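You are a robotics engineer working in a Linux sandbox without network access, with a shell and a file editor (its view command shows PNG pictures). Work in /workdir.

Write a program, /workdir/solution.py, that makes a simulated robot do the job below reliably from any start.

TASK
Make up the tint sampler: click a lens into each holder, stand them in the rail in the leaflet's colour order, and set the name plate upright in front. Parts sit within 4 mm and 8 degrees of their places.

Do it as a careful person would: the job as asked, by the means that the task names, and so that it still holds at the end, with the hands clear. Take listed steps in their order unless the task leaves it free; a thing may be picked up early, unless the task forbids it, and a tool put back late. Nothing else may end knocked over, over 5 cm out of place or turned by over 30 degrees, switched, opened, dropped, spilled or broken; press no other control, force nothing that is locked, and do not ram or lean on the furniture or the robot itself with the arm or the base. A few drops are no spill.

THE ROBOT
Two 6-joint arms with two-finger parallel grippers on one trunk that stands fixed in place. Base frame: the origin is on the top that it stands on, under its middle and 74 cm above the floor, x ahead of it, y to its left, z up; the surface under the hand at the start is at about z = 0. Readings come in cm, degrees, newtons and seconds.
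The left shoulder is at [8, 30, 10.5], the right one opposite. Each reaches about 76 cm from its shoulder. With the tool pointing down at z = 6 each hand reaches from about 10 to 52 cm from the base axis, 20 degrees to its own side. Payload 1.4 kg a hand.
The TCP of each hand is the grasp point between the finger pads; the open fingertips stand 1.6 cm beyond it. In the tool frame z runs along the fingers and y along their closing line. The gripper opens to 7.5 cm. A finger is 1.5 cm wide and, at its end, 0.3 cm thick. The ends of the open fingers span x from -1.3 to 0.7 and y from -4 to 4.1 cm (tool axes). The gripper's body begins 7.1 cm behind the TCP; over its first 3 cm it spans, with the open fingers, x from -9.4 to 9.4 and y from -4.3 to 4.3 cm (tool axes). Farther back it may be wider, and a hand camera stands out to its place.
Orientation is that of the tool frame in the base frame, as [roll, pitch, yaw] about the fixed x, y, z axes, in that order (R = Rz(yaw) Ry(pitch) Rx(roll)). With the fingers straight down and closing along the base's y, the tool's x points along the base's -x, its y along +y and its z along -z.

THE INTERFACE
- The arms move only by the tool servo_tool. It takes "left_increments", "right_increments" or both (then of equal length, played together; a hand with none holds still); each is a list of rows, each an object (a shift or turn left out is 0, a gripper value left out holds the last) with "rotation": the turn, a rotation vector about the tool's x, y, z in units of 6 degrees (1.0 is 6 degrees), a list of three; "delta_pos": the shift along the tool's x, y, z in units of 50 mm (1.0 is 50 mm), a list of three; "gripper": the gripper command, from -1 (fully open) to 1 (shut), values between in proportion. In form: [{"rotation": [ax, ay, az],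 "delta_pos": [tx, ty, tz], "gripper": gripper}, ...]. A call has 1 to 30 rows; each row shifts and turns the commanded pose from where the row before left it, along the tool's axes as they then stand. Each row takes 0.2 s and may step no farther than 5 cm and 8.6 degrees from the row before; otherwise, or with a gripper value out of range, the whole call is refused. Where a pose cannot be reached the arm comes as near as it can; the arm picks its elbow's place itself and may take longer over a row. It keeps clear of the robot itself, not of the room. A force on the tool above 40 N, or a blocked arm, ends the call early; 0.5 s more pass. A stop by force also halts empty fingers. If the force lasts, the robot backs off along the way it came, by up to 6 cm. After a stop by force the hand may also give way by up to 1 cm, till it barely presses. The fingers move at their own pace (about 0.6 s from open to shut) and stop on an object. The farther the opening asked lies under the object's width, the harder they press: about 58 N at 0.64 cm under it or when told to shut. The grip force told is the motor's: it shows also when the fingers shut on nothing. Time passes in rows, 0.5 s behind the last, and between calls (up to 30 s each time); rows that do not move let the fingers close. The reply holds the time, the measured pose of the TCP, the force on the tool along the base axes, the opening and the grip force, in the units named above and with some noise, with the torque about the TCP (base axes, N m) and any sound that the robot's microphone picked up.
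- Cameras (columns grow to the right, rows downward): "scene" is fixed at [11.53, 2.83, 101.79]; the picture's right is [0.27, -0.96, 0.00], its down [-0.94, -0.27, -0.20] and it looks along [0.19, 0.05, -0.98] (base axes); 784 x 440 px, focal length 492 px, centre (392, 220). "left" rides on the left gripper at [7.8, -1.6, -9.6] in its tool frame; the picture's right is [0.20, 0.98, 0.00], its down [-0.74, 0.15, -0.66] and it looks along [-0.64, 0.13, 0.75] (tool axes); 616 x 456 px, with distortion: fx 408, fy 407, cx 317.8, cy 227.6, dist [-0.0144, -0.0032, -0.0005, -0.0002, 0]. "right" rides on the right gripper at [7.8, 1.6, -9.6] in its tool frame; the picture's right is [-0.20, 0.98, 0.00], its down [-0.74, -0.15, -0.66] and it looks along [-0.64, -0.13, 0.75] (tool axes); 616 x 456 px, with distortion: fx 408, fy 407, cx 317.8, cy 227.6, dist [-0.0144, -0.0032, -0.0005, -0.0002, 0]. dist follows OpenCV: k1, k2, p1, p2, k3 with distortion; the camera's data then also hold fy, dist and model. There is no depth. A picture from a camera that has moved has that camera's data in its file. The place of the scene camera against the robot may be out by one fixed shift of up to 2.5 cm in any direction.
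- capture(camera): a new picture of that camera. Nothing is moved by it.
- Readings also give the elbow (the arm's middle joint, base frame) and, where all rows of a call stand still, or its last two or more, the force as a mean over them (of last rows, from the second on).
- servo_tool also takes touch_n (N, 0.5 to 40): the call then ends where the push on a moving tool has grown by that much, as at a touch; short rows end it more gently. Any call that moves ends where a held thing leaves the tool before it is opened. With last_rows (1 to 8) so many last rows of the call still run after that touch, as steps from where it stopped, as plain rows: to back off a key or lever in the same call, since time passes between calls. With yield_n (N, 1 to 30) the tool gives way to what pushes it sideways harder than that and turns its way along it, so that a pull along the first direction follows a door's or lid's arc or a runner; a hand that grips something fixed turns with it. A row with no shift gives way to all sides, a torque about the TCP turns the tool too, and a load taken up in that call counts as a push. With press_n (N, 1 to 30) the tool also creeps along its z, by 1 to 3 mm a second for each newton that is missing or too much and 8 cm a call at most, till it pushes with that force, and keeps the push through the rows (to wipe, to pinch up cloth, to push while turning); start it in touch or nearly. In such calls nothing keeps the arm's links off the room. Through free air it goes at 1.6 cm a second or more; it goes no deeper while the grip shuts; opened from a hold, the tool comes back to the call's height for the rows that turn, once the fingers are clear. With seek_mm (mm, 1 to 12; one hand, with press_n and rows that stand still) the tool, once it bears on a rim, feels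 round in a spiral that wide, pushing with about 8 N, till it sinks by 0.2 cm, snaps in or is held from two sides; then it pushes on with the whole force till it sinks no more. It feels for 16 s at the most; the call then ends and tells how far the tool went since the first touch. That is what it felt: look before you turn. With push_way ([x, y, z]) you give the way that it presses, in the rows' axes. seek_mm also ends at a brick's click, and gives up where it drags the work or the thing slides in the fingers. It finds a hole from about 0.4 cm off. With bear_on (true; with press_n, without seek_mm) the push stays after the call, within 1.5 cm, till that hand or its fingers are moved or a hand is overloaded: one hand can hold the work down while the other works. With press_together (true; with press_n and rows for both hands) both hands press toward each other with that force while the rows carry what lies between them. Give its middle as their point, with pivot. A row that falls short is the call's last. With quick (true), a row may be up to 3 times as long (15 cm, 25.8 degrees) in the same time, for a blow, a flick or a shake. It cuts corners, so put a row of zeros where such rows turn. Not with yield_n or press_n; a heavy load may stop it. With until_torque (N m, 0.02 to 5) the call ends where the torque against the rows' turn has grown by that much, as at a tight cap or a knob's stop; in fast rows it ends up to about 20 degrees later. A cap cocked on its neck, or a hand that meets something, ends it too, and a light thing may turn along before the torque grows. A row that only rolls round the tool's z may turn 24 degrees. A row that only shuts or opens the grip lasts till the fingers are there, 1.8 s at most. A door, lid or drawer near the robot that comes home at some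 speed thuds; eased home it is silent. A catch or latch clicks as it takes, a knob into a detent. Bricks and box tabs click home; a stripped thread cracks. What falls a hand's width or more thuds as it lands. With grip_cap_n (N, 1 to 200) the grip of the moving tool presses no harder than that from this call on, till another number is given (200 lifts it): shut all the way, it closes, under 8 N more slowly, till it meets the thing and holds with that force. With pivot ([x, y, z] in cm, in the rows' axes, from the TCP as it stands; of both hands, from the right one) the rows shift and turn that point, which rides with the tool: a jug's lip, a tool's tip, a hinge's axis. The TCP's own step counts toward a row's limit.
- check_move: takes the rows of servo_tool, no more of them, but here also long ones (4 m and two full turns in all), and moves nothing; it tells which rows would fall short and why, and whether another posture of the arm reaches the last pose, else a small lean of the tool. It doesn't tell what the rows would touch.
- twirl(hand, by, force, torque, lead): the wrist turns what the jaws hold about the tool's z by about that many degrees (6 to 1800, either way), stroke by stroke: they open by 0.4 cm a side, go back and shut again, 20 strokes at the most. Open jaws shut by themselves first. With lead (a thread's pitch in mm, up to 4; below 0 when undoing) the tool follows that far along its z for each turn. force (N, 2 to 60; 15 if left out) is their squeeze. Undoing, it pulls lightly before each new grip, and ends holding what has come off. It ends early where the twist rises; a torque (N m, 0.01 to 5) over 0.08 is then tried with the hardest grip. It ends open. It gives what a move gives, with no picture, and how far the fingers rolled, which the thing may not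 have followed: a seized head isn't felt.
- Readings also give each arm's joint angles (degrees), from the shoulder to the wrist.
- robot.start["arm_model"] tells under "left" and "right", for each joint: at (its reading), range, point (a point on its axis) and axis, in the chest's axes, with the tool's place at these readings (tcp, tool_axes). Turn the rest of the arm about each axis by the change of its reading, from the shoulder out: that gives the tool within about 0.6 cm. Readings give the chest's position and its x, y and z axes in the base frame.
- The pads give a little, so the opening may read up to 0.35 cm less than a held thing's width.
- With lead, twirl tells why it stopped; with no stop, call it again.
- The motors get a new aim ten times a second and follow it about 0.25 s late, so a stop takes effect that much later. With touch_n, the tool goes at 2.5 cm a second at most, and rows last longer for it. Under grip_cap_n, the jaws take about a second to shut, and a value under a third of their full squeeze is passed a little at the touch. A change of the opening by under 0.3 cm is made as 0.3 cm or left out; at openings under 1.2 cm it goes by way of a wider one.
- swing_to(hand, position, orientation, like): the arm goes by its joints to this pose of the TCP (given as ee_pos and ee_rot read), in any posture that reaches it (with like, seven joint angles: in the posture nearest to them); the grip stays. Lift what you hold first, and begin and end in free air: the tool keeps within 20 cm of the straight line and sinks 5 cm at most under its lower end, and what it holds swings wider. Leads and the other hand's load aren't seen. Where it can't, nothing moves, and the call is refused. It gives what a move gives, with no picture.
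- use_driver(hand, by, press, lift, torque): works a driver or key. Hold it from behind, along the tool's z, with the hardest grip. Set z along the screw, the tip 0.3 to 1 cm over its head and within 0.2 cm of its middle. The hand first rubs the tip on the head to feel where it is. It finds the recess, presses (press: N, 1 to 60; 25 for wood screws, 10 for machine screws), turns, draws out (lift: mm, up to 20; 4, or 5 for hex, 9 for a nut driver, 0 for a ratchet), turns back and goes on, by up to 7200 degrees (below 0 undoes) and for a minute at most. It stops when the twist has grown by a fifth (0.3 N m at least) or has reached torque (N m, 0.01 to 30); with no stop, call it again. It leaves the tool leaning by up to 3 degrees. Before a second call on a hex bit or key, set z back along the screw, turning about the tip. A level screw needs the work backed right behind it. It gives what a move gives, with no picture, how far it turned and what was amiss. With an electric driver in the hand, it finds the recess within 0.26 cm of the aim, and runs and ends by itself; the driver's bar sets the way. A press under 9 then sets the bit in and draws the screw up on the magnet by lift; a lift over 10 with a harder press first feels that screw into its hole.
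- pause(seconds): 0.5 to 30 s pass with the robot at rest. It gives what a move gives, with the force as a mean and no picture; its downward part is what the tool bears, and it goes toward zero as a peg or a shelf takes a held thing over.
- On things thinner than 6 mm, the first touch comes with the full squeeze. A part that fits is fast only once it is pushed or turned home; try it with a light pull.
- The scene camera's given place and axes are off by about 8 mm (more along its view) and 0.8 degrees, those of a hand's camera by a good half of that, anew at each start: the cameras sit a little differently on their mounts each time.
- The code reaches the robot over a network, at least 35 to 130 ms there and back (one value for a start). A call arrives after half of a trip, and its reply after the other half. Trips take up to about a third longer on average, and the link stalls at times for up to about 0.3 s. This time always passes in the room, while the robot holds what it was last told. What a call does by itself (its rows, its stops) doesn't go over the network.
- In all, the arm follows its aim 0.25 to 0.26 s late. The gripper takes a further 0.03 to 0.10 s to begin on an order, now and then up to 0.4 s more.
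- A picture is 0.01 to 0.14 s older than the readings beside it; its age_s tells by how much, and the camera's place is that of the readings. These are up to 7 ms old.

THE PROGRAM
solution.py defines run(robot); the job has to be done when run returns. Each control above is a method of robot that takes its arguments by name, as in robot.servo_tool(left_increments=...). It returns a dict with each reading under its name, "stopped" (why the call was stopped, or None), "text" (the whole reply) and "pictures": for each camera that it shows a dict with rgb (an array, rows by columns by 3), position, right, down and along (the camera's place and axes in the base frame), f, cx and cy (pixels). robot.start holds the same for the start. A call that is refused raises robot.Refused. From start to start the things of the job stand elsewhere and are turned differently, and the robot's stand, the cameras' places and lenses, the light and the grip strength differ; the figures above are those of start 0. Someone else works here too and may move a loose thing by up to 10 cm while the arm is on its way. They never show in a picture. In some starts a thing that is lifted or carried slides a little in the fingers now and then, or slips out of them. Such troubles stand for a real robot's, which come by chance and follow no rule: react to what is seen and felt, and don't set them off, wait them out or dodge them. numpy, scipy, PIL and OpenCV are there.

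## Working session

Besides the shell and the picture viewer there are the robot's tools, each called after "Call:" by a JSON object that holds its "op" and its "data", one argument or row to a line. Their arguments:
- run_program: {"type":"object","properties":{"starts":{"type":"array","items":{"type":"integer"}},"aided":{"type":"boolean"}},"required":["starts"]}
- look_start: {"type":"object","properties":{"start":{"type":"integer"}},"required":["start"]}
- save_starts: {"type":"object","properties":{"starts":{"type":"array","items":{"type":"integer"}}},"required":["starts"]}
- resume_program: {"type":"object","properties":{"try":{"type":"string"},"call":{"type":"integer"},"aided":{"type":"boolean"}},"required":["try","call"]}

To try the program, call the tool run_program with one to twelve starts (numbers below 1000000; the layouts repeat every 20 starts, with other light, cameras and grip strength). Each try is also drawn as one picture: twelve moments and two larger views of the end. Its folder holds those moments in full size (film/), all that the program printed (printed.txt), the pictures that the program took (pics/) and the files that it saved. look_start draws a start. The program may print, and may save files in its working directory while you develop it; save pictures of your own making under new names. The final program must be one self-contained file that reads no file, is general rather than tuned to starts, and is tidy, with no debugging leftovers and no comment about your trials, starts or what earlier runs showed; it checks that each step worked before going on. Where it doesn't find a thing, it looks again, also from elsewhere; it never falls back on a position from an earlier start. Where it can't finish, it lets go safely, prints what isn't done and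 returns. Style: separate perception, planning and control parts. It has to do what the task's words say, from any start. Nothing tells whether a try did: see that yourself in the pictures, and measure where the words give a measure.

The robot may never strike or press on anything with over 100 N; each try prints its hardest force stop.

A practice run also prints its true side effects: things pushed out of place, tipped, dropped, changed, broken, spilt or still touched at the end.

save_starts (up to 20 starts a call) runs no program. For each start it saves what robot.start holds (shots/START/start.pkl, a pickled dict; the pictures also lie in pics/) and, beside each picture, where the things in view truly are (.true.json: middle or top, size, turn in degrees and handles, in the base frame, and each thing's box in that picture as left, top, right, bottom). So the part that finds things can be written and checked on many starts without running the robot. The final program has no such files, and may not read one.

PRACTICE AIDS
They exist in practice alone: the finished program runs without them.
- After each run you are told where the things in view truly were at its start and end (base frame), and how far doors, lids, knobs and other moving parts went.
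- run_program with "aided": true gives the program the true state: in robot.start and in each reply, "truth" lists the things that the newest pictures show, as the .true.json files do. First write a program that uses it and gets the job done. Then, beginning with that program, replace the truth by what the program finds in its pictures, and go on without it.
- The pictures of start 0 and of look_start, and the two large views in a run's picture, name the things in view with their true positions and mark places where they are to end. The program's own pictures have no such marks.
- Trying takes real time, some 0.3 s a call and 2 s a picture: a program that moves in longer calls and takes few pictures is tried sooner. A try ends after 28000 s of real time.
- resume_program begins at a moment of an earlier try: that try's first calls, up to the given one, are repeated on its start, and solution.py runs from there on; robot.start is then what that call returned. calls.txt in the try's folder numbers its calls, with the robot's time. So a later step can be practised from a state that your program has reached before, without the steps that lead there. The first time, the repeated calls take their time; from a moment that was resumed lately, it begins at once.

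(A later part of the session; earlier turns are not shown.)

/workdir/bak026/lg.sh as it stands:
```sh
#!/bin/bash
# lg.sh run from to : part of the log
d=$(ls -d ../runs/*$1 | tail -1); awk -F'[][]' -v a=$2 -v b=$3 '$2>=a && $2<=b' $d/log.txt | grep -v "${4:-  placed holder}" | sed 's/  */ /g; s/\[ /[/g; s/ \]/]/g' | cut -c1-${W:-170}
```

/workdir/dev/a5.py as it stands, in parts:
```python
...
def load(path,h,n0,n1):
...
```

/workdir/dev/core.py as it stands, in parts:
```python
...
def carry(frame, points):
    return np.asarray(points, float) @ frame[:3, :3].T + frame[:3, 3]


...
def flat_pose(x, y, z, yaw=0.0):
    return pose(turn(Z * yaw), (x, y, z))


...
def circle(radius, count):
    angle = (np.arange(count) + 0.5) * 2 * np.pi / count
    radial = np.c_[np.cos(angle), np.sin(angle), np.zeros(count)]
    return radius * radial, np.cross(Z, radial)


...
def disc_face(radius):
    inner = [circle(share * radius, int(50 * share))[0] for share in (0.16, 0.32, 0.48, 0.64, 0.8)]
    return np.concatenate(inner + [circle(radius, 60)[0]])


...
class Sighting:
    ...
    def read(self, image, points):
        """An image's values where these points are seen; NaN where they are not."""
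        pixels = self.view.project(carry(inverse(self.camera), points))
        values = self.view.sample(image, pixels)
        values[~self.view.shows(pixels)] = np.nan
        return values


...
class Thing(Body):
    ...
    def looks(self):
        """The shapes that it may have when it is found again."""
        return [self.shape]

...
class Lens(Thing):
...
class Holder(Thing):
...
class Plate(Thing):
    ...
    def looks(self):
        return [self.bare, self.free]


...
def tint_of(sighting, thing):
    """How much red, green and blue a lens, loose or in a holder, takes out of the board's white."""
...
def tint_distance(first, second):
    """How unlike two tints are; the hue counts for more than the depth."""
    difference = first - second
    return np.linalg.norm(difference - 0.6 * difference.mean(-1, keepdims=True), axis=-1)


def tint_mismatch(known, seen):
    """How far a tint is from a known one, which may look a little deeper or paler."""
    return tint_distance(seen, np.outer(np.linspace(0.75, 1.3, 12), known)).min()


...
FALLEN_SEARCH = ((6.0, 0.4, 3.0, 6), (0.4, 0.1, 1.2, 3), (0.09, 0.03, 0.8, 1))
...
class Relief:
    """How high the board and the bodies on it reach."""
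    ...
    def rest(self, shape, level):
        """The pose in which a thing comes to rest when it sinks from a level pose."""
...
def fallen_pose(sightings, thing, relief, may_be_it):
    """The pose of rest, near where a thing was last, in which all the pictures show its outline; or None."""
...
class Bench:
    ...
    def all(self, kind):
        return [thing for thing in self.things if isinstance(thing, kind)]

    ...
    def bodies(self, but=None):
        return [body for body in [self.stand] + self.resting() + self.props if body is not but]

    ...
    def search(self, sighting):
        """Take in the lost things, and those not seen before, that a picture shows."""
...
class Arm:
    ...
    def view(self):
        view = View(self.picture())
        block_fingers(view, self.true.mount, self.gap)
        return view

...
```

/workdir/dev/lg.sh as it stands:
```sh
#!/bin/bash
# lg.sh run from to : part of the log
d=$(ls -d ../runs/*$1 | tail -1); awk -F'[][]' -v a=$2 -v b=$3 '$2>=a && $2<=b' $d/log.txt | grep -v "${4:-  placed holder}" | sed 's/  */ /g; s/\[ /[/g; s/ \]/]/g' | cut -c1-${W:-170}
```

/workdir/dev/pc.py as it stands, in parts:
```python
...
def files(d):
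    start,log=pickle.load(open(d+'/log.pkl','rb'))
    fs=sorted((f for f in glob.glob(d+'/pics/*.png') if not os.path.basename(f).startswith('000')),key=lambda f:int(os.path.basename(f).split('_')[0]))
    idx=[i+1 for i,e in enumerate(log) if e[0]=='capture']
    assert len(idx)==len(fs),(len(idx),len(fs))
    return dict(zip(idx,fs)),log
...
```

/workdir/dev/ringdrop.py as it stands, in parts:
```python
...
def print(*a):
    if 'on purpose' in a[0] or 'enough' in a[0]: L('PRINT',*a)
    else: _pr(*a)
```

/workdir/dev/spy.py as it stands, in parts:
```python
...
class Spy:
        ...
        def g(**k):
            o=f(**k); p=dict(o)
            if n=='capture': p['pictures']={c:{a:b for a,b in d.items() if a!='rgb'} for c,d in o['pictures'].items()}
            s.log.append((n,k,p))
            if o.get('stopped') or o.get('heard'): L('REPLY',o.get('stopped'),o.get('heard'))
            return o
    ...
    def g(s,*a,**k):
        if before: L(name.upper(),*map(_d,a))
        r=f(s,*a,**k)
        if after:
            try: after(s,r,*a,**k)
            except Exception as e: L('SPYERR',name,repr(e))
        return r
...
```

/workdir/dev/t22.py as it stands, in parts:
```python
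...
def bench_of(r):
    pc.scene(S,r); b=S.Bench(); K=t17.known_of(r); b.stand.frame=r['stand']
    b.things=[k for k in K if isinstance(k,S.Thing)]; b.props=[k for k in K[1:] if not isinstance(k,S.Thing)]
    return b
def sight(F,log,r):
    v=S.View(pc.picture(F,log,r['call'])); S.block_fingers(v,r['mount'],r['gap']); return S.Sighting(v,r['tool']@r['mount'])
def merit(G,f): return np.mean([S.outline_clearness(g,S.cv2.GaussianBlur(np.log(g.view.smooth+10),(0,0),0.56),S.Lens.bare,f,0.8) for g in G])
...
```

Call:
{"op": "run_program", "data": {
  "starts": [254,255,256,257,258,259],
  "aided": true
}}

```text
start 254: the program ran to its end; ended at 816 s after 443 calls; force stops 0; side effects: none; picture: runs/030_start254/film.png
truly, at the start (base frame, cm): black lens holder middle [28.7, 17.1, 1.3], turned -87.0 degrees; black lens holder middle [28.7, 9.0, 1.3], turned -94.0 degrees; black lens holder middle [28.7, 0.3, 1.3], turned -88.0 degrees; black lens holder middle [28.7, -8.0, 1.3], turned -90.0 degrees; black lens holder middle [28.7, -16.3, 1.3], turned -93.0 degrees; black lens holder middle [28.7, -25.0, 1.3], turned -86.0 degrees; black lens holder middle [28.7, -33.1, 1.3], turned -92.0 degrees; cream name plate middle [28.5, -42.5, 2.6], turned 0.0 degrees; yellow lens middle [46.0, 26.5, 2.3], turned -90.0 degrees; orange lens middle [46.0, -35.0, 2.3], turned -90.0 degrees; pink lens middle [38.5, 19.0, 2.3], turned -90.0 degrees; purple lens middle [38.5, -42.5, 2.3], turned -90.0 degrees; blue lens middle [46.0, 19.0, 2.3], turned -90.0 degrees; green lens middle [38.5, -35.0, 2.3], turned -90.0 degrees; grey lens middle [38.5, 26.5, 2.3], turned -90.0 degrees; oak sample stand middle [43.5, -8.0, 3.5], turned -90.0 degrees
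truly, at the end (base frame, cm): black lens holder middle [28.7, 17.1, 1.3], turned -87.0 degrees; black lens holder middle [28.7, 9.0, 1.3], turned -94.0 degrees; black lens holder middle [28.5, 0.8, 1.3], turned -84.0 degrees; black lens holder middle [28.7, -8.0, 1.3], turned -90.0 degrees; black lens holder middle [28.6, -16.3, 1.3], turned -94.0 degrees; black lens holder middle [28.5, -25.1, 1.3], turned -87.0 degrees; black lens holder middle [28.7, -33.1, 1.3], turned -92.0 degrees; cream name plate middle [28.5, -42.5, 2.6], turned 0.0 degrees; yellow lens middle [31.2, 1.1, 1.6], turned -118.0 degrees; orange lens middle [31.2, -16.5, 1.6], turned 22.0 degrees; purple lens middle [31.2, -24.9, 1.6], turned 25.0 degrees; blue lens middle [31.4, -8.0, 1.6], turned -67.0 degrees; green lens middle [31.3, -33.2, 1.6], turned 4.0 degrees; grey lens middle [31.4, 8.8, 1.6], turned -172.0 degrees; lens sample board middle [36.0, -8.0, 1.1], turned -90.0 degrees; oak sample stand middle [43.5, -8.0, 3.5], turned -90.0 degrees
[253] Trouble: the holder is not where it was.
[369] Trouble: the holder is not where it was.
[443] Not done: 7 holders are not in the rail; 1 name plate is not in its place.

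start 255: the program ran to its end; ended at 882 s after 486 calls; force stops 0; side effects: none; picture: runs/030_start255/film.png
truly, at the start (base frame, cm): black lens holder middle [23.7, 22.1, 1.3], turned -87.0 degrees; black lens holder middle [23.7, 14.0, 1.3], turned -94.0 degrees; black lens holder middle [23.7, 5.3, 1.3], turned -88.0 degrees; black lens holder middle [23.7, -11.3, 1.3], turned -93.0 degrees; black lens holder middle [23.7, -20.0, 1.3], turned -86.0 degrees; black lens holder middle [23.7, -28.1, 1.3], turned -92.0 degrees; cream name plate middle [23.5, -37.5, 2.6], turned 0.0 degrees; yellow lens middle [41.0, 31.5, 2.3], turned -90.0 degrees; orange lens middle [41.0, -30.0, 2.3], turned -90.0 degrees; purple lens middle [33.5, -37.5, 2.3], turned -90.0 degrees; blue lens middle [41.0, 24.0, 2.3], turned -90.0 degrees; green lens middle [33.5, -30.0, 2.3], turned -90.0 degrees; grey lens middle [33.5, 31.5, 2.3], turned -90.0 degrees; oak sample stand middle [38.5, -3.0, 3.5], turned -90.0 degrees; lens sample board middle [31.0, -3.0, 1.1], turned -90.0 degrees; tint sampler leaflet middle [61.2, 3.2, 13.3], turned -89.0 degrees
truly, at the end (base frame, cm): black lens holder middle [23.8, 22.1, 1.3], turned -87.0 degrees; black lens holder middle [23.7, 14.0, 1.3], turned -94.0 degrees; black lens holder middle [23.7, 5.3, 1.3], turned -88.0 degrees; black lens holder middle [23.7, -3.0, 1.3], turned -90.0 degrees; black lens holder middle [23.7, -11.3, 1.3], turned -93.0 degrees; black lens holder middle [23.3, -20.9, 1.3], turned -91.0 degrees; black lens holder middle [21.9, -30.6, 1.3], turned -89.0 degrees; cream name plate middle [23.5, -37.5, 2.6], turned 0.0 degrees; orange lens middle [26.4, -3.0, 1.6],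 turned -9.0 degrees; purple lens middle [24.5, -30.5, 1.6], turned -145.0 degrees; blue lens middle [26.5, 22.2, 1.6], turned 162.0 degrees; green lens middle [26.4, -11.4, 1.6], turned 35.0 degrees; grey lens middle [26.0, -21.0, 1.6], turned 121.0 degrees; lens sample board middle [31.0, -3.0, 1.1], turned -90.0 degrees; oak sample stand middle [38.5, -3.0, 3.5], turned -90.0 degrees
[190] Trouble: the fingers have missed the lens.
[212] Trouble: the lens has slid in the fingers.
[486] Not done: 7 holders are not in the rail; 1 name plate is not in its place.

start 256: the program ran to its end; ended at 801 s after 455 calls; force stops 0; side effects: none; picture: runs/030_start256/film.png
truly, at the start (base frame, cm): black lens holder middle [28.7, 22.1, 1.3], turned -87.0 degrees; black lens holder middle [28.7, 14.0, 1.3], turned -94.0 degrees; black lens holder middle [28.7, 5.3, 1.3], turned -88.0 degrees; black lens holder middle [28.7, -3.0, 1.3], turned -90.0 degrees; black lens holder middle [28.7, -20.0, 1.3], turned -86.0 degrees; black lens holder middle [28.7, -28.1, 1.3], turned -92.0 degrees; cream name plate middle [28.5, -37.5, 2.6], turned 0.0 degrees; yellow lens middle [46.0, 31.5, 2.3], turned -90.0 degrees; orange lens middle [46.0, -30.0, 2.3], turned -90.0 degrees; pink lens middle [38.5, 24.0, 2.3], turned -90.0 degrees; purple lens middle [38.5, -37.5, 2.3], turned -90.0 degrees; blue lens middle [46.0, 24.0, 2.3], turned -90.0 degrees; green lens middle [38.5, -30.0, 2.3], turned -90.0 degrees; grey lens middle [38.5, 31.5, 2.3], turned -90.0 degrees; oak sample stand middle [43.5, -3.0, 3.5], turned -90.0 degrees; lens sample board middle [36.0, -3.0, 1.1], turned -90.0 degrees
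truly, at the end (base frame, cm): black lens holder middle [28.6, 22.1, 1.3], turned -87.0 degrees; black lens holder middle [28.7, 14.0, 1.3], turned -94.0 degrees; black lens holder middle [26.9, 5.7, 1.3], turned -102.0 degrees; black lens holder middle [28.7, -3.0, 1.3], turned -90.0 degrees; black lens holder middle [28.7, -11.3, 1.3], turned -93.0 degrees; black lens holder middle [28.6, -20.0, 1.3], turned -86.0 degrees; black lens holder middle [28.5, -28.2, 1.3], turned -93.0 degrees; cream name plate middle [28.5, -37.5, 2.6], turned 0.0 degrees; orange lens middle [31.2, -28.3, 1.6], turned -99.0 degrees; pink lens middle [31.4, 13.8, 1.6], turned -63.0 degrees; purple lens middle [31.4, -11.4, 1.6], turned -42.0 degrees; blue lens middle [29.6, 5.1, 1.6], turned -164.0 degrees; green lens middle [31.2, -19.8, 1.6], turned -67.0 degrees; grey lens middle [31.4, -3.0, 1.6], turned 161.0 degrees; lens sample board middle [36.0, -3.0, 1.1], turned -90.0 degrees; oak sample stand middle [43.5, -3.0, 3.5], turned -90.0 degrees
[243] Trouble: the lens has slid in the fingers.
[455] Not done: 7 holders are not in the rail; 1 name plate is not in its place.

start 257: the program ran to its end; ended at 907 s after 516 calls; force stops 0; side effects: none; picture: runs/030_start257/film.png
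truly, at the start (base frame, cm): black lens holder middle [30.7, 28.3, 1.3], turned 122.0 degrees; black lens holder middle [28.7, 19.0, 1.3], turned -94.0 degrees; black lens holder middle [28.7, 10.3, 1.3], turned -88.0 degrees; black lens holder middle [28.7, 2.0, 1.3], turned -90.0 degrees; black lens holder middle [28.7, -6.3, 1.3], turned -93.0 degrees; black lens holder middle [28.7, -23.1, 1.3], turned -92.0 degrees; cream name plate middle [28.5, -32.5, 2.6], turned 0.0 degrees; yellow lens middle [46.0, 36.5, 2.3], turned -90.0 degrees; orange lens middle [46.0, -25.0, 2.3], turned -90.0 degrees; pink lens middle [38.5, 29.0, 2.3], turned -90.0 degrees; purple lens middle [38.5, -32.5, 2.3], turned -90.0 degrees; blue lens middle [46.0, 29.0, 2.3], turned -90.0 degrees; green lens middle [38.5, -25.0, 2.3], turned -90.0 degrees; grey lens middle [38.5, 36.5, 2.3], turned -90.0 degrees; oak sample stand middle [43.5, 2.0, 3.5], turned -90.0 degrees; lens sample board middle [36.0, 2.0, 1.1], turned -90.0 degrees
truly, at the end (base frame, cm): black lens holder middle [30.4, 28.4, 1.3], turned 123.0 degrees; black lens holder middle [28.6, 19.1, 1.3], turned -94.0 degrees; black lens holder middle [28.7, 10.3, 1.3], turned -88.0 degrees; black lens holder middle [28.7, 2.0, 1.3], turned -90.0 degrees; black lens holder middle [28.6, -6.2, 1.3], turned -93.0 degrees; black lens holder middle [28.7, -15.0, 1.3], turned -86.0 degrees; black lens holder middle [28.3, -23.0, 1.3], turned -92.0 degrees; cream name plate middle [28.5, -32.5, 2.6], turned 0.0 degrees; yellow lens middle [31.4, 10.4, 1.6], turned -107.0 degrees; orange lens middle [31.3, -6.4, 1.6], turned -53.0 degrees; pink lens middle [31.4, 2.0, 1.6], turned -161.0 degrees; purple lens middle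 [31.0, -23.1, 1.6], turned 52.0 degrees; blue lens middle [31.3, 18.9, 1.6], turned -173.0 degrees; grey lens middle [28.2, 26.9, 1.6], turned -109.0 degrees; lens sample board middle [36.0, 2.0, 1.1], turned -90.0 degrees; oak sample stand middle [43.5, 2.0, 3.5], turned -90.0 degrees
[163] Trouble: the lens has not clicked.
[449] Trouble: the lens has slid in the fingers.
[470] Trouble: the lens has not clicked.
[516] Not done: 7 holders are not in the rail; 1 name plate is not in its place.

start 258: the program ran to its end; ended at 1046 s after 576 calls; force stops 0; side effects: none; picture: runs/030_start258/film.png
truly, at the start (base frame, cm): black lens holder middle [23.7, 17.1, 1.3], turned -87.0 degrees; black lens holder middle [23.7, 9.0, 1.3], turned -94.0 degrees; black lens holder middle [23.7, 0.3, 1.3], turned -88.0 degrees; black lens holder middle [23.7, -8.0, 1.3], turned -90.0 degrees; black lens holder middle [23.7, -16.3, 1.3], turned -93.0 degrees; black lens holder middle [23.7, -25.0, 1.3], turned -86.0 degrees; black lens holder middle [23.7, -33.1, 1.3], turned -92.0 degrees; cream name plate middle [23.5, -42.5, 2.6], turned 0.0 degrees; yellow lens middle [41.0, 26.5, 2.3], turned -90.0 degrees; orange lens middle [41.0, -35.0, 2.3], turned -90.0 degrees; pink lens middle [33.5, 19.0, 2.3], turned -90.0 degrees; purple lens middle [33.5, -42.5, 2.3], turned -90.0 degrees; blue lens middle [41.0, 19.0, 2.3], turned -90.0 degrees; green lens middle [33.5, -35.0, 2.3], turned -90.0 degrees; grey lens middle [33.5, 26.5, 2.3], turned -90.0 degrees; oak sample stand middle [38.5, -8.0, 3.5], turned -90.0 degrees
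truly, at the end (base frame, cm): black lens holder middle [23.7, 17.2, 1.3], turned -83.0 degrees; black lens holder middle [23.7, 9.0, 1.3], turned -94.0 degrees; black lens holder middle [23.7, 0.3, 1.3], turned -88.0 degrees; black lens holder middle [23.7, -8.0, 1.3], turned -90.0 degrees; black lens holder middle [23.7, -16.3, 1.3], turned -93.0 degrees; black lens holder middle [23.5, -25.2, 1.3], turned -88.0 degrees; black lens holder middle [23.7, -33.1, 1.3], turned -92.0 degrees; cream name plate middle [23.5, -42.5, 2.6], turned 0.0 degrees; yellow lens middle [26.4, -8.0, 1.6], turned 176.0 degrees; orange lens middle [28.1, -24.7, 1.9], turned -59.0 degrees; pink lens middle [26.3, 17.5, 1.6], turned -39.0 degrees; purple lens middle [26.4, -16.5, 1.6], turned -128.0 degrees; blue lens middle [26.4, 8.8, 1.6], turned -105.0 degrees; green lens middle [26.4, -33.2, 1.6], turned -122.0 degrees; grey lens middle [26.4, 0.4, 1.6], turned -109.0 degrees; lens sample board middle [31.0, -8.0, 1.1], turned -90.0 degrees
[387] Trouble: the right arm has no clear way to [-19.2 -28.4  12.9].
[435] Trouble: the lens is not to be found.
[458] Trouble: the right arm has no clear way to [-19.2 -28.4  12.9].
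[506] Trouble: the lens is not to be found.
[549] Trouble: the holder is not where it was.
[576] Not done: 1 lenses are not clicked in; 7 holders are not in the rail; 1 name plate is not in its place.

start 259: the program ran to its end; ended at 759 s after 443 calls; force stops 0; side effects: none; picture: runs/030_start259/film.png
truly, at the start (base frame, cm): black lens holder middle [23.7, 22.1, 1.3], turned -87.0 degrees; black lens holder middle [23.7, 14.0, 1.3], turned -94.0 degrees; black lens holder middle [23.7, 5.3, 1.3], turned -88.0 degrees; black lens holder middle [23.7, -3.0, 1.3], turned -90.0 degrees; black lens holder middle [23.7, -11.3, 1.3], turned -93.0 degrees; black lens holder middle [23.7, -28.1, 1.3], turned -92.0 degrees; cream name plate middle [23.5, -37.5, 2.6], turned 0.0 degrees; yellow lens middle [41.0, 31.5, 2.3], turned -90.0 degrees; orange lens middle [41.0, -30.0, 2.3], turned -90.0 degrees; pink lens middle [33.5, 24.0, 2.3], turned -90.0 degrees; purple lens middle [33.5, -37.5, 2.3], turned -90.0 degrees; blue lens middle [41.0, 24.0, 2.3], turned -90.0 degrees; green lens middle [33.5, -30.0, 2.3], turned -90.0 degrees; grey lens middle [33.5, 31.5, 2.3], turned -90.0 degrees; tint sampler leaflet middle [58.4, -9.4, 13.3], turned -92.0 degrees; oak sample stand middle [38.5, -3.0, 3.5], turned -90.0 degrees
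truly, at the end (base frame, cm): black lens holder middle [23.8, 22.2, 1.3], turned -87.0 degrees; black lens holder middle [23.7, 14.0, 1.3], turned -94.0 degrees; black lens holder middle [23.7, 5.3, 1.3], turned -88.0 degrees; black lens holder middle [23.7, -3.0, 1.3], turned -90.0 degrees; black lens holder middle [23.7, -11.2, 1.3], turned -93.0 degrees; black lens holder middle [23.3, -20.4, 1.3], turned -87.0 degrees; black lens holder middle [23.7, -28.1, 1.3], turned -92.0 degrees; cream name plate middle [23.5, -37.5, 2.6], turned 0.0 degrees; yellow lens middle [26.4, 22.3, 1.6], turned -110.0 degrees; pink lens middle [26.4, 5.4, 1.6], turned -130.0 degrees; blue lens middle [26.4, 13.8, 1.6], turned -125.0 degrees; green lens middle [26.4, -28.2, 1.6], turned -20.0 degrees; grey lens middle [26.3, -3.0, 1.6], turned -131.0 degrees; lens sample board middle [31.0, -3.0, 1.1], turned -90.0 degrees; oak sample stand middle [38.5, -3.0, 3.5], turned -90.0 degrees; tint sampler leaflet middle [58.4, -9.4, 13.3], turned -92.0 degrees
[247] Trouble: the lens has slid in the fingers.
[443] Not done: 7 holders are not in the rail; 1 name plate is not in its place.
```

```bash
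cd /workdir/dev; for s in 254 255 256 257 258 259; do echo == $s; grep -h "DROP\| fallen\|closed\|Trouble: the\|press 4" ../runs/030_start$s/log.txt | sed 's/  */ /g; s/\[ /[/g; s/ \]/]/g' | python3 -c "
import sys,re
o=''
for l in sys.stdin:
    l=l.strip(); c=l.split()[0]
    if 'DROP' in l: o+='\n'+c+' off '+re.search(r'off (\S+)',l)[1]
    elif 'fallen' in l:
        m=re.search(r'fallen (\w+) (\d) lens(\d)@\[(.*?)\].*\[(.*?)\]',l); import numpy as np
        o+=f' |{m[1][0]}{m[2]} z{m[4].split()[2]} t{np.linalg.norm(np.array(m[5].split(),float)):.0f}'
    elif 'closed' in l: o+=' closed '+' '.join(l.split()[2:6])
    elif 'press' in l: o+=' dz'+re.search(r'off \[(.*?)\]',l)[1].split()[2]
    else: o+=' '+c+l.split('Trouble: the')[1][:22]
print(o[1:])"; done
```

```text
== 254
[61] off 0.8 |T3 z1.78 t12 dz0.04 closed 4.0 [0.08 0. 1.43]
[118] off 0.0 |T3 z1.7 t0 dz0.08 closed 4.0 [0.1 0. 1.55]
[172] off 0.5 |T3 z1.78 t10 dz-0.04 closed 4.0 [0.07 -0. 1.36]
[226] off 0.0 |T3 z1.69 t2 dz-0.07 closed 4.05 [0.13 -0. 1.43] [253] holder is not where i
[285] off 0.4 |T3 z1.75 t8 dz0.02 closed 4.0 [0.09 0. 1.46]
[344] off 0.0 |T3 z1.69 t1 dz-0.04 closed 4.0 [0.09 -0. 1.42] [369] holder is not where i
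[402] off 2.4 |T3 z1.9 t0 dz-0.12 closed 4.05 [0.06 -0. 1.18]
== 255
[58] off 0.4 |T3 z1.76 t9 dz0.03 closed 3.98 [0.03 -0. 1.44]
[112] off 0.0 |T3 z1.69 t1 dz0.02 closed 3.98 [0.1 -0. 1.51]
[163] off 0.8 |T3 z1.81 t15 dz0.04 [190] fingers have missed t |T3 z1.1 t0 dz0.05 closed 4.0 [0.05 0. 1.29] [212] lens has slid in the 
[246] off 0.6 |T3 z1.78 t12 dz0.03 closed 3.98 [0.12 0. 1.41]
[319] off 0.8 |T3 z1.9 t0 dz0.02 closed 4.05 [0.14 -0. 1.27]
[374] off 0.8 |T3 z1.9 t0 dz-0.02 closed 4.0 [0.22 0. 1.3]
[435] off 1.1 |T3 z1.76 t10 dz0.06 closed 4.03 [0.16 0. 1.46]
== 256
[60] off 0.25 |T3 z1.69 t2
[94] off 1.6 |T3 z1.9 t0 dz-0.02 closed 4.0 [0.13 0. 1.26]
[157] off 0.0 |T3 z1.69 t1 dz0.02 closed 4.0 [0.12 0. 1.49]
[218] off 1.6 |T3 z1.9 t0 dz-0.76 closed 4.01 [0.08 -0. 0.49] [243] lens has slid in the 
[288] off 0.4 |T3 z1.75 t6 dz-0. closed 4.05 [0.12 -0. 1.42]
[341] off 2.4 |T3 z1.9 t0 dz-0.72 closed 4.01 [-0.03 -0. 0.46]
[407] off 2.4 |T3 z1.9 t0 dz0.03 closed 4.0 [0.12 0. 1.26]
== 257
[60] off 3.2 |T3 z1.89 t1 dz-0.49 closed 4.03 [0.01 -0. 0.67]
[115] off 1.1 |T3 z1.9 t0 dz-0.23 closed 4.01 [0.3 0. 0.93] [163] lens has not clicked. |T3 z1.74 t7 dz0.08 closed 4.01 [0.18 0. 1.51]
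[212] off 0.5 |T3 z1.77 t9 dz-0.05 closed 4.03 [0.15 -0. 1.35]
[271] off 3.2 |T3 z1.72 t17 dz-0.53 closed 4.06 [-0.13 -0. 0.62]
[327] off 0.6 |T3 z1.79 t13 dz-0.03 closed 3.94 [0.05 -0. 1.32]
[385] off 0.3 |T3 z1.69 t2
[420] off 0.6 |T3 z1.79 t12 dz-0.03 closed 4.01 [0.22 -0. 1.35] [449] lens has slid in the  [470] lens has not clicked. |T3 z1.76 t8 dz-0.08 closed 4.01 [0.09 -0. 1.38]
== 258
[59] off 1.1 |T3 z1.8 t13 dz0.04 closed 4.03 [0.04 0. 1.42]
[126] off 0.4 |T3 z1.77 t11 dz0.03 closed 4.0 [0.13 -0. 1.44]
[189] off 1.6 |T3 z1.9 t0 dz-0.07 closed 4.05 [0.1 -0. 1.18]
[248] off 0.5 |T3 z1.75 t11 dz0.03 closed 4.0 [0.03 0. 1.45]
[299] off 1.1 |T3 z1.9 t0 dz-0.25 closed 4.03 [0. 0. 1.]
[360] off 1.6 |F3 z4.38 t0 [387] right arm has no clea [435] lens is not to be fou |F3 z4.38 t0 [458] right arm has no clea [506] lens is not to be fou
[521] off 3.2 |T3 z1.59 t14 dz-0.37 closed 4.0 [-0.06 0. 0.8] [549] holder is not where i
== 259
[64] off 0.0 |T3 z1.69 t1 dz-0.02 closed 4.03 [0.15 0. 1.45]
[128] off 2.4 |T3 z1.9 t0 dz-0.37 closed 4.01 [-0.04 -0. 0.81]
[184] off 0.4 |T3 z1.69 t3
[217] off 0.4 |T3 z1.76 t9 dz-0.12 closed 3.99 [-0.02 -0. 1.32] [247] lens has slid in the 
[288] off 1.6 |T3 z1.9 t0 dz0. closed 4.01 [0.08 0. 1.2]
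[342] off 2.4 |T3 z1.9 t0 dz-0.03 closed 4.03 [0.07 -0. 1.21]
[398] off 0.4 |T3 z1.75 t9 dz-0.05 closed 4.03 [0.09 0. 1.41]
```

```bash
cd /workdir/dev; W=190 ./lg.sh 030_start255 170 215 "settled\|placed"; W=190 ./lg.sh 030_start254 245 262 "settled\|placed"
```

```text
[170] FIND_AGAIN lens5@[-11.55 -17.38 3.29]/27
[172] look right [0.01 -0. -0. -0.01 0.03 0.06] stand [0.08 -0.01] -0.03 0.96 346 LOST lens5@[-11.55 -17.38 3.29]/27
[174] look right [-0.03 0.02 -0. -0.05 -0.06 0.02] stand [0.09 -0.01] -0.0 0.98 160 LOST lens5@[-11.55 -17.38 3.29]/27
[176] look right [-0.01 -0.01 -0. -0.01 -0.05 0.] stand [0.1 -0.02] 0.0 0.88 136 LOST lens5@[-11.55 -17.38 3.29]/27
[176] fallen True 3 lens5@[-11.62 -17.28 1.81]/1 [-11.95 -9.05 0.]
[176] RESCUE lens5@[-11.62 -17.28 1.81]/1 right [-11.63 -17.27 3.18]/-54
[178] look right [0.01 0.02 -0.04 -0.11 0.03 -0.01] stand [0.05 -0.04] -0.03 0.97 238 LOST lens5@[-11.62 -17.28 1.81]/1
[184] look right [0.02 -0.01 -0. 0.11 -0.05 0.06] stand [-0.01 -0.02] -0.0 0.97 150 LOST lens5@[-11.62 -17.28 1.81]/1
[187] press 4 force [0.81 -0.62 6.87] off [-0.05 0.1 0.04] 
[190] PRINT Trouble: the fingers have missed the lens.
[190] RECOVER
[193] FIND_AGAIN lens5@[-11.62 -17.28 1.81]/1
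[195] look right [0.05 0.03 0.01 -0.06 0.12 -0.02] stand [0.04 -0.01] 0.03 0.97 346 LOST holderNone@[-12.1 -16.81 0.9]/4 LOST lens5@[-11.62 -17.28 1.81]/1
[197] look right [0.02 0.01 -0.03 -0.04 0.01 -0.02] stand [0.05 -0.01] 0.04 0.95 165 LOST holderNone@[-12.1 -16.81 0.9]/4 LOST lens5@[-11.62 -17.28 1.81]/1
[199] look right [0.02 0. 0.02 -0.03 0.07 0.06] stand [0.08 -0.03] 0.05 0.88 136 LOST holderNone@[-12.1 -16.81 0.9]/4 LOST lens5@[-11.62 -17.28 1.81]/1
[199] fallen True 3 lens5@[-11.21 -16.75 1.1]/0 [0. 0. 0.]
[199] RESCUE lens5@[-11.21 -16.75 1.1]/0 right [-11.2 -16.76 2.38]/150
[201] look right [-0.02 0.02 0.01 -0.03 0.01 0.02] stand [0.08 -0.02] 0.04 0.95 60 LOST holderNone@[-12.1 -16.81 0.9]/4 LOST lens5@[-11.21 -16.75 1.1]/0
[205] look right [-0.01 0.03 -0.01 -0.05 -0. 0.] stand [0.08 -0.02] 0.04 0.82 34 LOST holderNone@[-12.1 -16.81 0.9]/4 LOST lens5@[-11.21 -16.75 1.1]/0
[208] press 4 force [0.25 -0.02 6.17] off [0.05 0.01 0.05] 
[209] closed 4.0 [0.05 0. 1.29] [0. 0.18 0.]
[210] PICK_UP lens5@[-11.21 -16.75 1.1]/0 move(right 0.0 pitch -)
[210] LAY_IN right holderNone@[-12.03 -8.43 0.9]/-3 [-12.03 -8.43 2.21]/43
[212] look right [-0.01 -0.01 -0. 0.03 -0.01 -0.02] load [-0.1 -0.01 0.67 0.4 -0.48 -0.] 0.87 4.0 stand [0.09 -0.01] 0.0 0.87 203 LOST holderNone@[-12.1 -16.81 0.9]/4
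[212] PRINT Trouble: the lens has slid in the fingers.
[212] RECOVER
[214] PICK_UP lens5@[-11.21 -16.75 1.1]/0 move(right 0.0 pitch -)
[214] LAY_IN right holderNone@[-12.03 -8.42 0.9]/-3 [-12.03 -8.42 2.21]/43
[246] look left [0.03 -0.04 0.03 0.07 0.06 0.05] stand [0.11 -0.02] -0.08 0.97 66 LOST lens6@[-11.97 8.39 1.69]/0
[249] press 4 force [0.52 -1.35 6.46] off [0.12 0.05 -0.07] 
[250] closed 4.05 [0.13 -0. 1.43] [0. -1.73 0.]
[251] PICK_UP lens6@[-11.97 8.39 1.69]/0 move(left 0.0 pitch -)
[251] LAY_IN left holderNone@[-12. 8.39 0.9]/2 [-12. 8.39 2.21]/-49
[253] look left [-0.02 -0. -0.01 -0.03 -0.06 0.02] load [-0.03 0.02 0.03 0.56 1.98 -0.] 0.98 4.05 stand [0.09 -0.03] -0.06 0.97 218
[253] PRINT Trouble: the holder is not where it was.
[253] RECOVER
[255] PICK_UP lens6@[-11.97 8.39 1.69]/0 move(left 0.0 pitch -)
[255] LAY_IN left holderNone@[-11.99 16.78 0.9]/-4 [-11.99 16.78 2.21]/-39
[257] recognise holderNone@[-12.13 8.7 0.9]/4 0.99 [array([0.03, 0.03, 0.03], dtype=float32)] True
[257] look left [0.03 -0.01 0.02 0. 0.09 0.05] load [0. 0. -0. 0.07 0. 0.] 0.95 4.05 stand [0.11 -0.02] -0.03 0.82 124
[257] confirmed holderNone@[-11.97 16.79 0.9]/-4 0.91 81 
[262] look left [-0.01 0. 0.01 0. -0. -0.03] load [0. 0. 0. 0. 0. 0.] 0.95 4.05 stand [0.11 -0.02] -0.03 0.91 54
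[262] confirmed holderNone@[-11.99 16.78 0.9]/-4 0.91 57 
```

```bash
cd /workdir/dev; export OMP_NUM_THREADS=1; python3 pc.py 030_start255 172 178 184 195 201 212; python3 - <<'EOF'
import pickle
s,log=pickle.load(open('../runs/030_start255/log.pkl','rb'))
for c in range(184,194):
    n,k,r=log[c-1]
    print(c,n,r.get('right_finger_gap'),r.get('right_grasp_force'),r.get('right_force'),r.get('right_ee_pos'),r.get('stopped'),[ (t['name'][:5],t['centre'],t.get('tilt')) for t in r.get('truth',[]) if 'green' in t['name'] or ('holder' in t['name'] and abs(t['centre'][1]+21)<3)] if n=='capture' else '')
EOF
```

```text
184 capture None None None None None [('black', [23.7, -20.0, 1.3], 0), ('green', [26.8, -20.2, 1.7], 16)]
185 servo_tool 5.52 0.1 [-0.2, -0.7, -1.0] [26.88, -20.03, 3.34] None 
186 servo_tool 4.81 0.0 [-0.3, 0.2, 0.3] [26.88, -20.03, 3.34] None 
187 servo_tool 4.81 0.0 [0.1, -1.1, 6.7] [26.81, -19.99, 3.22] None 
188 servo_tool 0.92 57.6 [-2.9, 2.2, 23.5] [26.81, -19.99, 4.65] None 
189 servo_tool 0.3 57.9 [-3.0, -1.4, 10.5] [25.64, -20.82, 5.41] None 
190 servo_tool 6.05 0.2 [0.2, 1.1, 0.0] [26.92, -19.83, 5.23] None 
191 servo_tool 6.05 0.0 [0.0, -0.1, 1.2] [26.92, -19.84, 5.22] None 
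192 servo_tool 6.05 0.1 [-0.9, -0.4, -1.1] [26.98, -19.98, 8.35] None 
193 servo_tool 6.05 0.1 [-0.5, 0.0, -1.6] [26.98, -19.98, 8.36] None 
```

View /workdir/dev/m1.png

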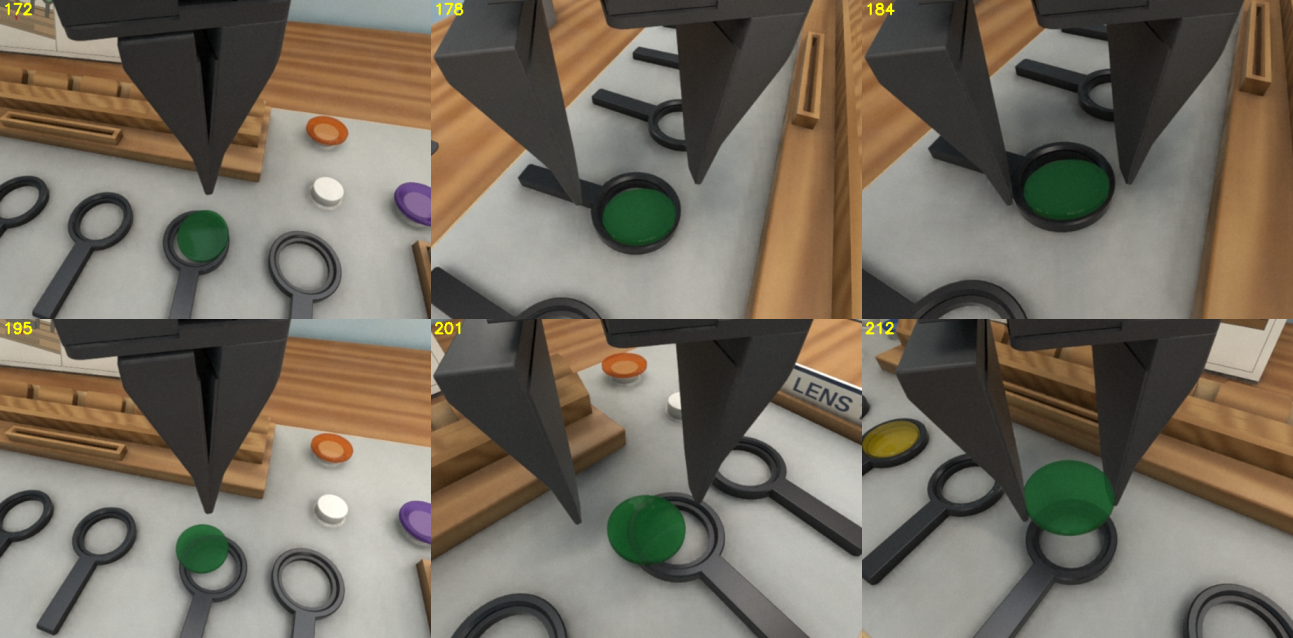

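```bash
cd /workdir/dev; export OMP_NUM_THREADS=1; cat > hm.py <<'EOF'
import pickle,sys,glob,numpy as np
for run in sys.argv[1:]:
  for d in sorted(glob.glob('../runs/'+run+'*')):
    s,log=pickle.load(open(d+'/log.pkl','rb')); last={}; out=[]
    for c,(n,k,r) in enumerate(log,1):
        if n=='capture':
            for t in r.get('truth',[]):
                if 'holder' in t['name'] and t['centre'][2]<1.35:
                    p=np.array(t['centre'][:2]); key=min(last,key=lambda q:np.linalg.norm(last[q][0]-p),default=None)
                    if key is None or np.linalg.norm(last[key][0]-p)>4: last[len(last)]=(p,c)
                    else:
                        if np.linalg.norm(last[key][0]-p)>0.45: out.append(f'{last[key][1]}-{c}: {last[key][0]}->{p}')
                        last[key]=(p,c)
    print(d[-3:],'; '.join(out))
EOF
python3 hm.py 030; python3 - <<'EOF'
import t22,pickle,pc,numpy as np,core as S
d='../runs/030_start258'; F,log=pc.files(d); R=[r for r in pickle.load(open(d+'/looks.pkl','rb')) if r['call']>366][:3]
G=[t22.sight(F,log,r) for r in R]; b=t22.bench_of(R[0]); l=S.Lens(S.Lens.bare,S.flat_pose(-10.4,-16.7,1.9))
f=S.fallen_pose(G,l,S.Relief(b.bodies()),lambda f:True); print(f[:3,3],t22.merit(G,f),[S.tint_of(g,S.Lens(S.Lens.bare,f)) for g in G],[r['call'] for r in R])
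EOF
grep DROP ../runs/030_start258/log.txt | sed -n 6p
```

```text
254 
255 184-195: [ 23.7 -20. ]->[ 23.2 -20.9]; 261-267: [ 23.6 -28.3]->[ 22.  -30.6]
256 236-243: [28.7  5.3]->[26.8  5.6]
257 
258 
259 
[-10.7  -15.93   1.9 ] 0.9992404 [array([0.14, 0.59, 1.  ], dtype=float32), array([0.13, 0.54, 0.8 ], dtype=float32), array([0.1 , 0.59, 0.99], dtype=float32)] [369, 371, 373]
[360] DROP lens1@[  2.53 -27.01   2.3 ]/-3 at [-10.67 -15.97   4.36]/14 path 0 off 1.6 2.1262241730802227 tint [0.18 0.9  2.15]
```

```bash
cd /workdir/dev; export OMP_NUM_THREADS=1 OPENBLAS_NUM_THREADS=1; W=170 ./lg.sh 030_start255 246 272 "settled\|placed" | cut -c1-150; cat > t23.py <<'EOF'
import sys,glob,re,pickle,numpy as np,pc,core as S,t22,ringcases as RC
out=[]
def tintB(g,f,q):
    inside,around=(g.read(g.view.smooth,S.carry(f,p)) for p in (S.disc_face(1.8),S.circle(4.0,48)[0]))
    def pale(v,q):
        v=v[np.isfinite(v[:,0])]
        return np.median(v[v.sum(1)>=np.percentile(v.sum(1),q)],axis=0) if len(v) else np.ones(3)
    return np.log(pale(around,60)+5)-np.log(pale(inside,q)+5)
for d in sorted(glob.glob('../runs/'+sys.argv[1]+'*')):
    F,log=pc.files(d); R=pickle.load(open(d+'/looks.pkl','rb'))
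    for l in open(d+'/log.txt'):
        m=re.match(r'\[(\d+)\] DROP lens(\S)@.* at \[(.*?)\].* off (\S+) (\S+) tint \[(.*?)\]',l)
        if not m: continue
        c=int(m[1]); at=np.array(m[3].split(),float); rs=[r for r in R if r['call']>c and r['ok']][:3]
        G=[t22.sight(F,log,r) for r in rs]; b=t22.bench_of(rs[0])
        for h in b.all(S.Holder):
            if np.linalg.norm(h.frame[:2,3]-at[:2])<3.6: h.shape=S.Holder.bare
        rel=S.Relief(b.bodies()); S.FALLEN_SEARCH=((2.0,)+S.FALLEN_SEARCH[0][1:],)+S.FALLEN_SEARCH[1:]
        f=S.fallen_pose(G,S.Lens(S.Lens.bare,S.flat_pose(*at)),rel,lambda f:True)
        def rec(f): return dict(m=t22.merit(G,f),A=[S.tint_of(g,S.Lens(S.Lens.bare,f)) for g in G],B=[tintB(g,f,50) for g in G],C=[tintB(g,f,70) for g in G],z=f[2,3])
        e=[rel.rest(S.Lens.bare,S.flat_pose(*h.frame[:2,3],0)) for h in b.all(S.Holder) if h.shape is S.Holder.bare and 4<np.linalg.norm(h.frame[:2,3]-at[:2])<10]
        out.append(dict(run=d[-3:],col=int(m[2]),tint=np.array(m[6].split(),float),true=rec(f),empty=[rec(x) for x in e]))
pickle.dump(out,open('tints'+sys.argv[1]+'.pkl','wb'))
EOF
(python3 t23.py 027 > o1.txt 2>&1 &); python3 t23.py 030; sleep 5; cat o1.txt; ls tints*
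```

```text
[246] DROP lens1@[2.52 -27.02 2.3]/-6 at [-13.12 -17.91 3.02]/25 path 0 off 0.6 0.8350095825163051 tint [0.08 0.72 1.51]
[248] PRINT Trouble: dropped on purpose.
[248] RECOVER
[251] let go lens1@[-13.15 -17.92 2.99]/25 
[253] FIND_AGAIN lens1@[-13.15 -17.92 2.99]/25
[255] look right [0.02 0.01 0. -0.06 0.06 0.05] stand [0.08 -0.03] -0.01 0.97 332 LOST lens1@[-13.15 -17.92 2.99]/25
[257] look right [-0.04 0.02 -0. -0.06 -0.09 -0.06] stand [0.11 0.] 0.04 0.94 160 LOST lens1@[-13.15 -17.92 2.99]/25
[259] look right [-0.01 -0.03 -0.01 0.07 -0.03 0.04] stand [0.12 -0.02] 0.02 0.87 138 LOST lens1@[-13.15 -17.92 2.99]/25
[259] fallen True 3 lens1@[-12.99 -18.05 1.78]/0 [0.49 11.71 -0.]
[259] RESCUE lens1@[-12.99 -18.05 1.78]/0 right [-12.97 -18.05 3.18]/180
[261] look right [-0.04 -0.03 -0.01 0.1 -0.1 -0.] stand [0.11 -0.02] -0.0 0.93 103 LOST lens1@[-12.99 -18.05 1.78]/0
[267] look right [-0.01 0.03 -0. -0.09 -0.01 -0.01] stand [0.11 -0.02] -0.0 0.93 45 LOST holderNone@[-12.04 -25.3 0.9]/-2 LOST lens1@[-12.99 -18.05 1.
[270] press 4 force [0.31 0.93 6.66] off [0.11 0.06 0.03] 
[271] closed 3.98 [0.12 0. 1.41] [0. 11.94 0.]
[272] PICK_UP lens1@[-12.99 -18.05 1.78]/0 move(right 0.0 pitch -)
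[272] LAY_IN right holderNone@[-11.98 0.01 0.9]/0 [-11.98 0.01 2.21]/53
tints027.pkl
tints030.pkl
```

```bash
cd /workdir/dev; python3 - <<'EOF'
import pickle,numpy as np,core as S
np.set_printoptions(precision=2,suppress=True,linewidth=200)
D=pickle.load(open('tints027.pkl','rb'))+pickle.load(open('tints030.pkl','rb'))
print('true merit',np.sort([d['true']['m'] for d in D])[:8]); print('empty merit',np.sort([e['m'] for d in D for e in d['empty']])[-12:],sum(len(d['empty']) for d in D))
T={}
for d in D: T.setdefault(d['run'],{})[d['col']]=d['tint']
for key,div in (('A',1),('B',1.4),('B',1.2),('C',1.2),('C',1.4)):
  for agg,name in ((min,'min'),(np.median,'med')):
    own=np.array([agg([S.tint_mismatch(d['tint'],t/div) for t in d['true'][key]]) for d in D])
    oth=np.array([min(agg([S.tint_mismatch(o,t/div) for t in d['true'][key]]) for c,o in T[d['run']].items() if c!=d['col']) for d in D])
    z=np.array([agg([S.tint_mismatch(d['tint'],t/div)-S.tint_distance(t/div,0.0) for t in d['true'][key]]) for d in D])
    em=[min(agg([S.tint_mismatch(o,t/div)-S.tint_distance(t/div,0.0) for t in e[key]]) for o in T[d['run']].values()) for d in D for e in d['empty'] if e['m']>0.6]
    print(key,div,name,'own',np.sort(own)[-4:],'margin to others',np.sort(oth-own)[:3],'vs none',np.sort(z)[-3:],'empty',np.sort(em)[:4])
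EOF
```

```text
true merit [0.86 0.88 0.89 0.89 0.9  0.91 0.92 0.95]
empty merit [0.86 0.87 0.87 0.88 0.89 0.9  0.91 0.91 0.91 0.92 0.93 0.94] 63
A 1 min own [0.17 0.18 0.25 0.49] margin to others [-0.18  0.08  0.12] vs none [-0.38 -0.27 -0.25] empty [-0.55 -0.53 -0.5  -0.48]
A 1 med own [0.21 0.25 0.27 0.5 ] margin to others [-0.18  0.02  0.07] vs none [-0.23 -0.17 -0.16] empty [-0.51 -0.32 -0.28 -0.22]
B 1.4 min own [0.19 0.19 0.22 0.5 ] margin to others [-0.2   0.04  0.08] vs none [-0.34 -0.24 -0.22] empty [-1.03 -1.02 -0.14 -0.09]
B 1.4 med own [0.32 0.32 0.32 0.52] margin to others [-0.21 -0.05  0.02] vs none [-0.03 -0.01  0.04] empty [0.21 0.23 0.24 0.24]
B 1.2 min own [0.19 0.2  0.24 0.39] margin to others [-0.07  0.11  0.11] vs none [-0.45 -0.42 -0.36] empty [-1.03 -1.03 -0.24 -0.2 ]
B 1.2 med own [0.26 0.26 0.28 0.41] margin to others [-0.06  0.01  0.1 ] vs none [-0.14 -0.12 -0.05] empty [0.2  0.22 0.23 0.23]
C 1.2 min own [0.19 0.22 0.25 0.39] margin to others [-0.14  0.07  0.08] vs none [-0.43 -0.42 -0.35] empty [-1.03 -1.03 -0.03 -0.02]
C 1.2 med own [0.26 0.3  0.31 0.39] margin to others [-0.07 -0.06  0.07] vs none [-0.12 -0.05  0.01] empty [0.22 0.24 0.26 0.28]
C 1.4 min own [0.21 0.22 0.23 0.5 ] margin to others [-0.27  0.04  0.06] vs none [-0.32 -0.23 -0.22] empty [-1.03 -1.02  0.01  0.06]
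C 1.4 med own [0.31 0.34 0.36 0.5 ] margin to others [-0.22 -0.11 -0.01] vs none [-0.04  0.05  0.09] empty [0.23 0.25 0.26 0.28]
```

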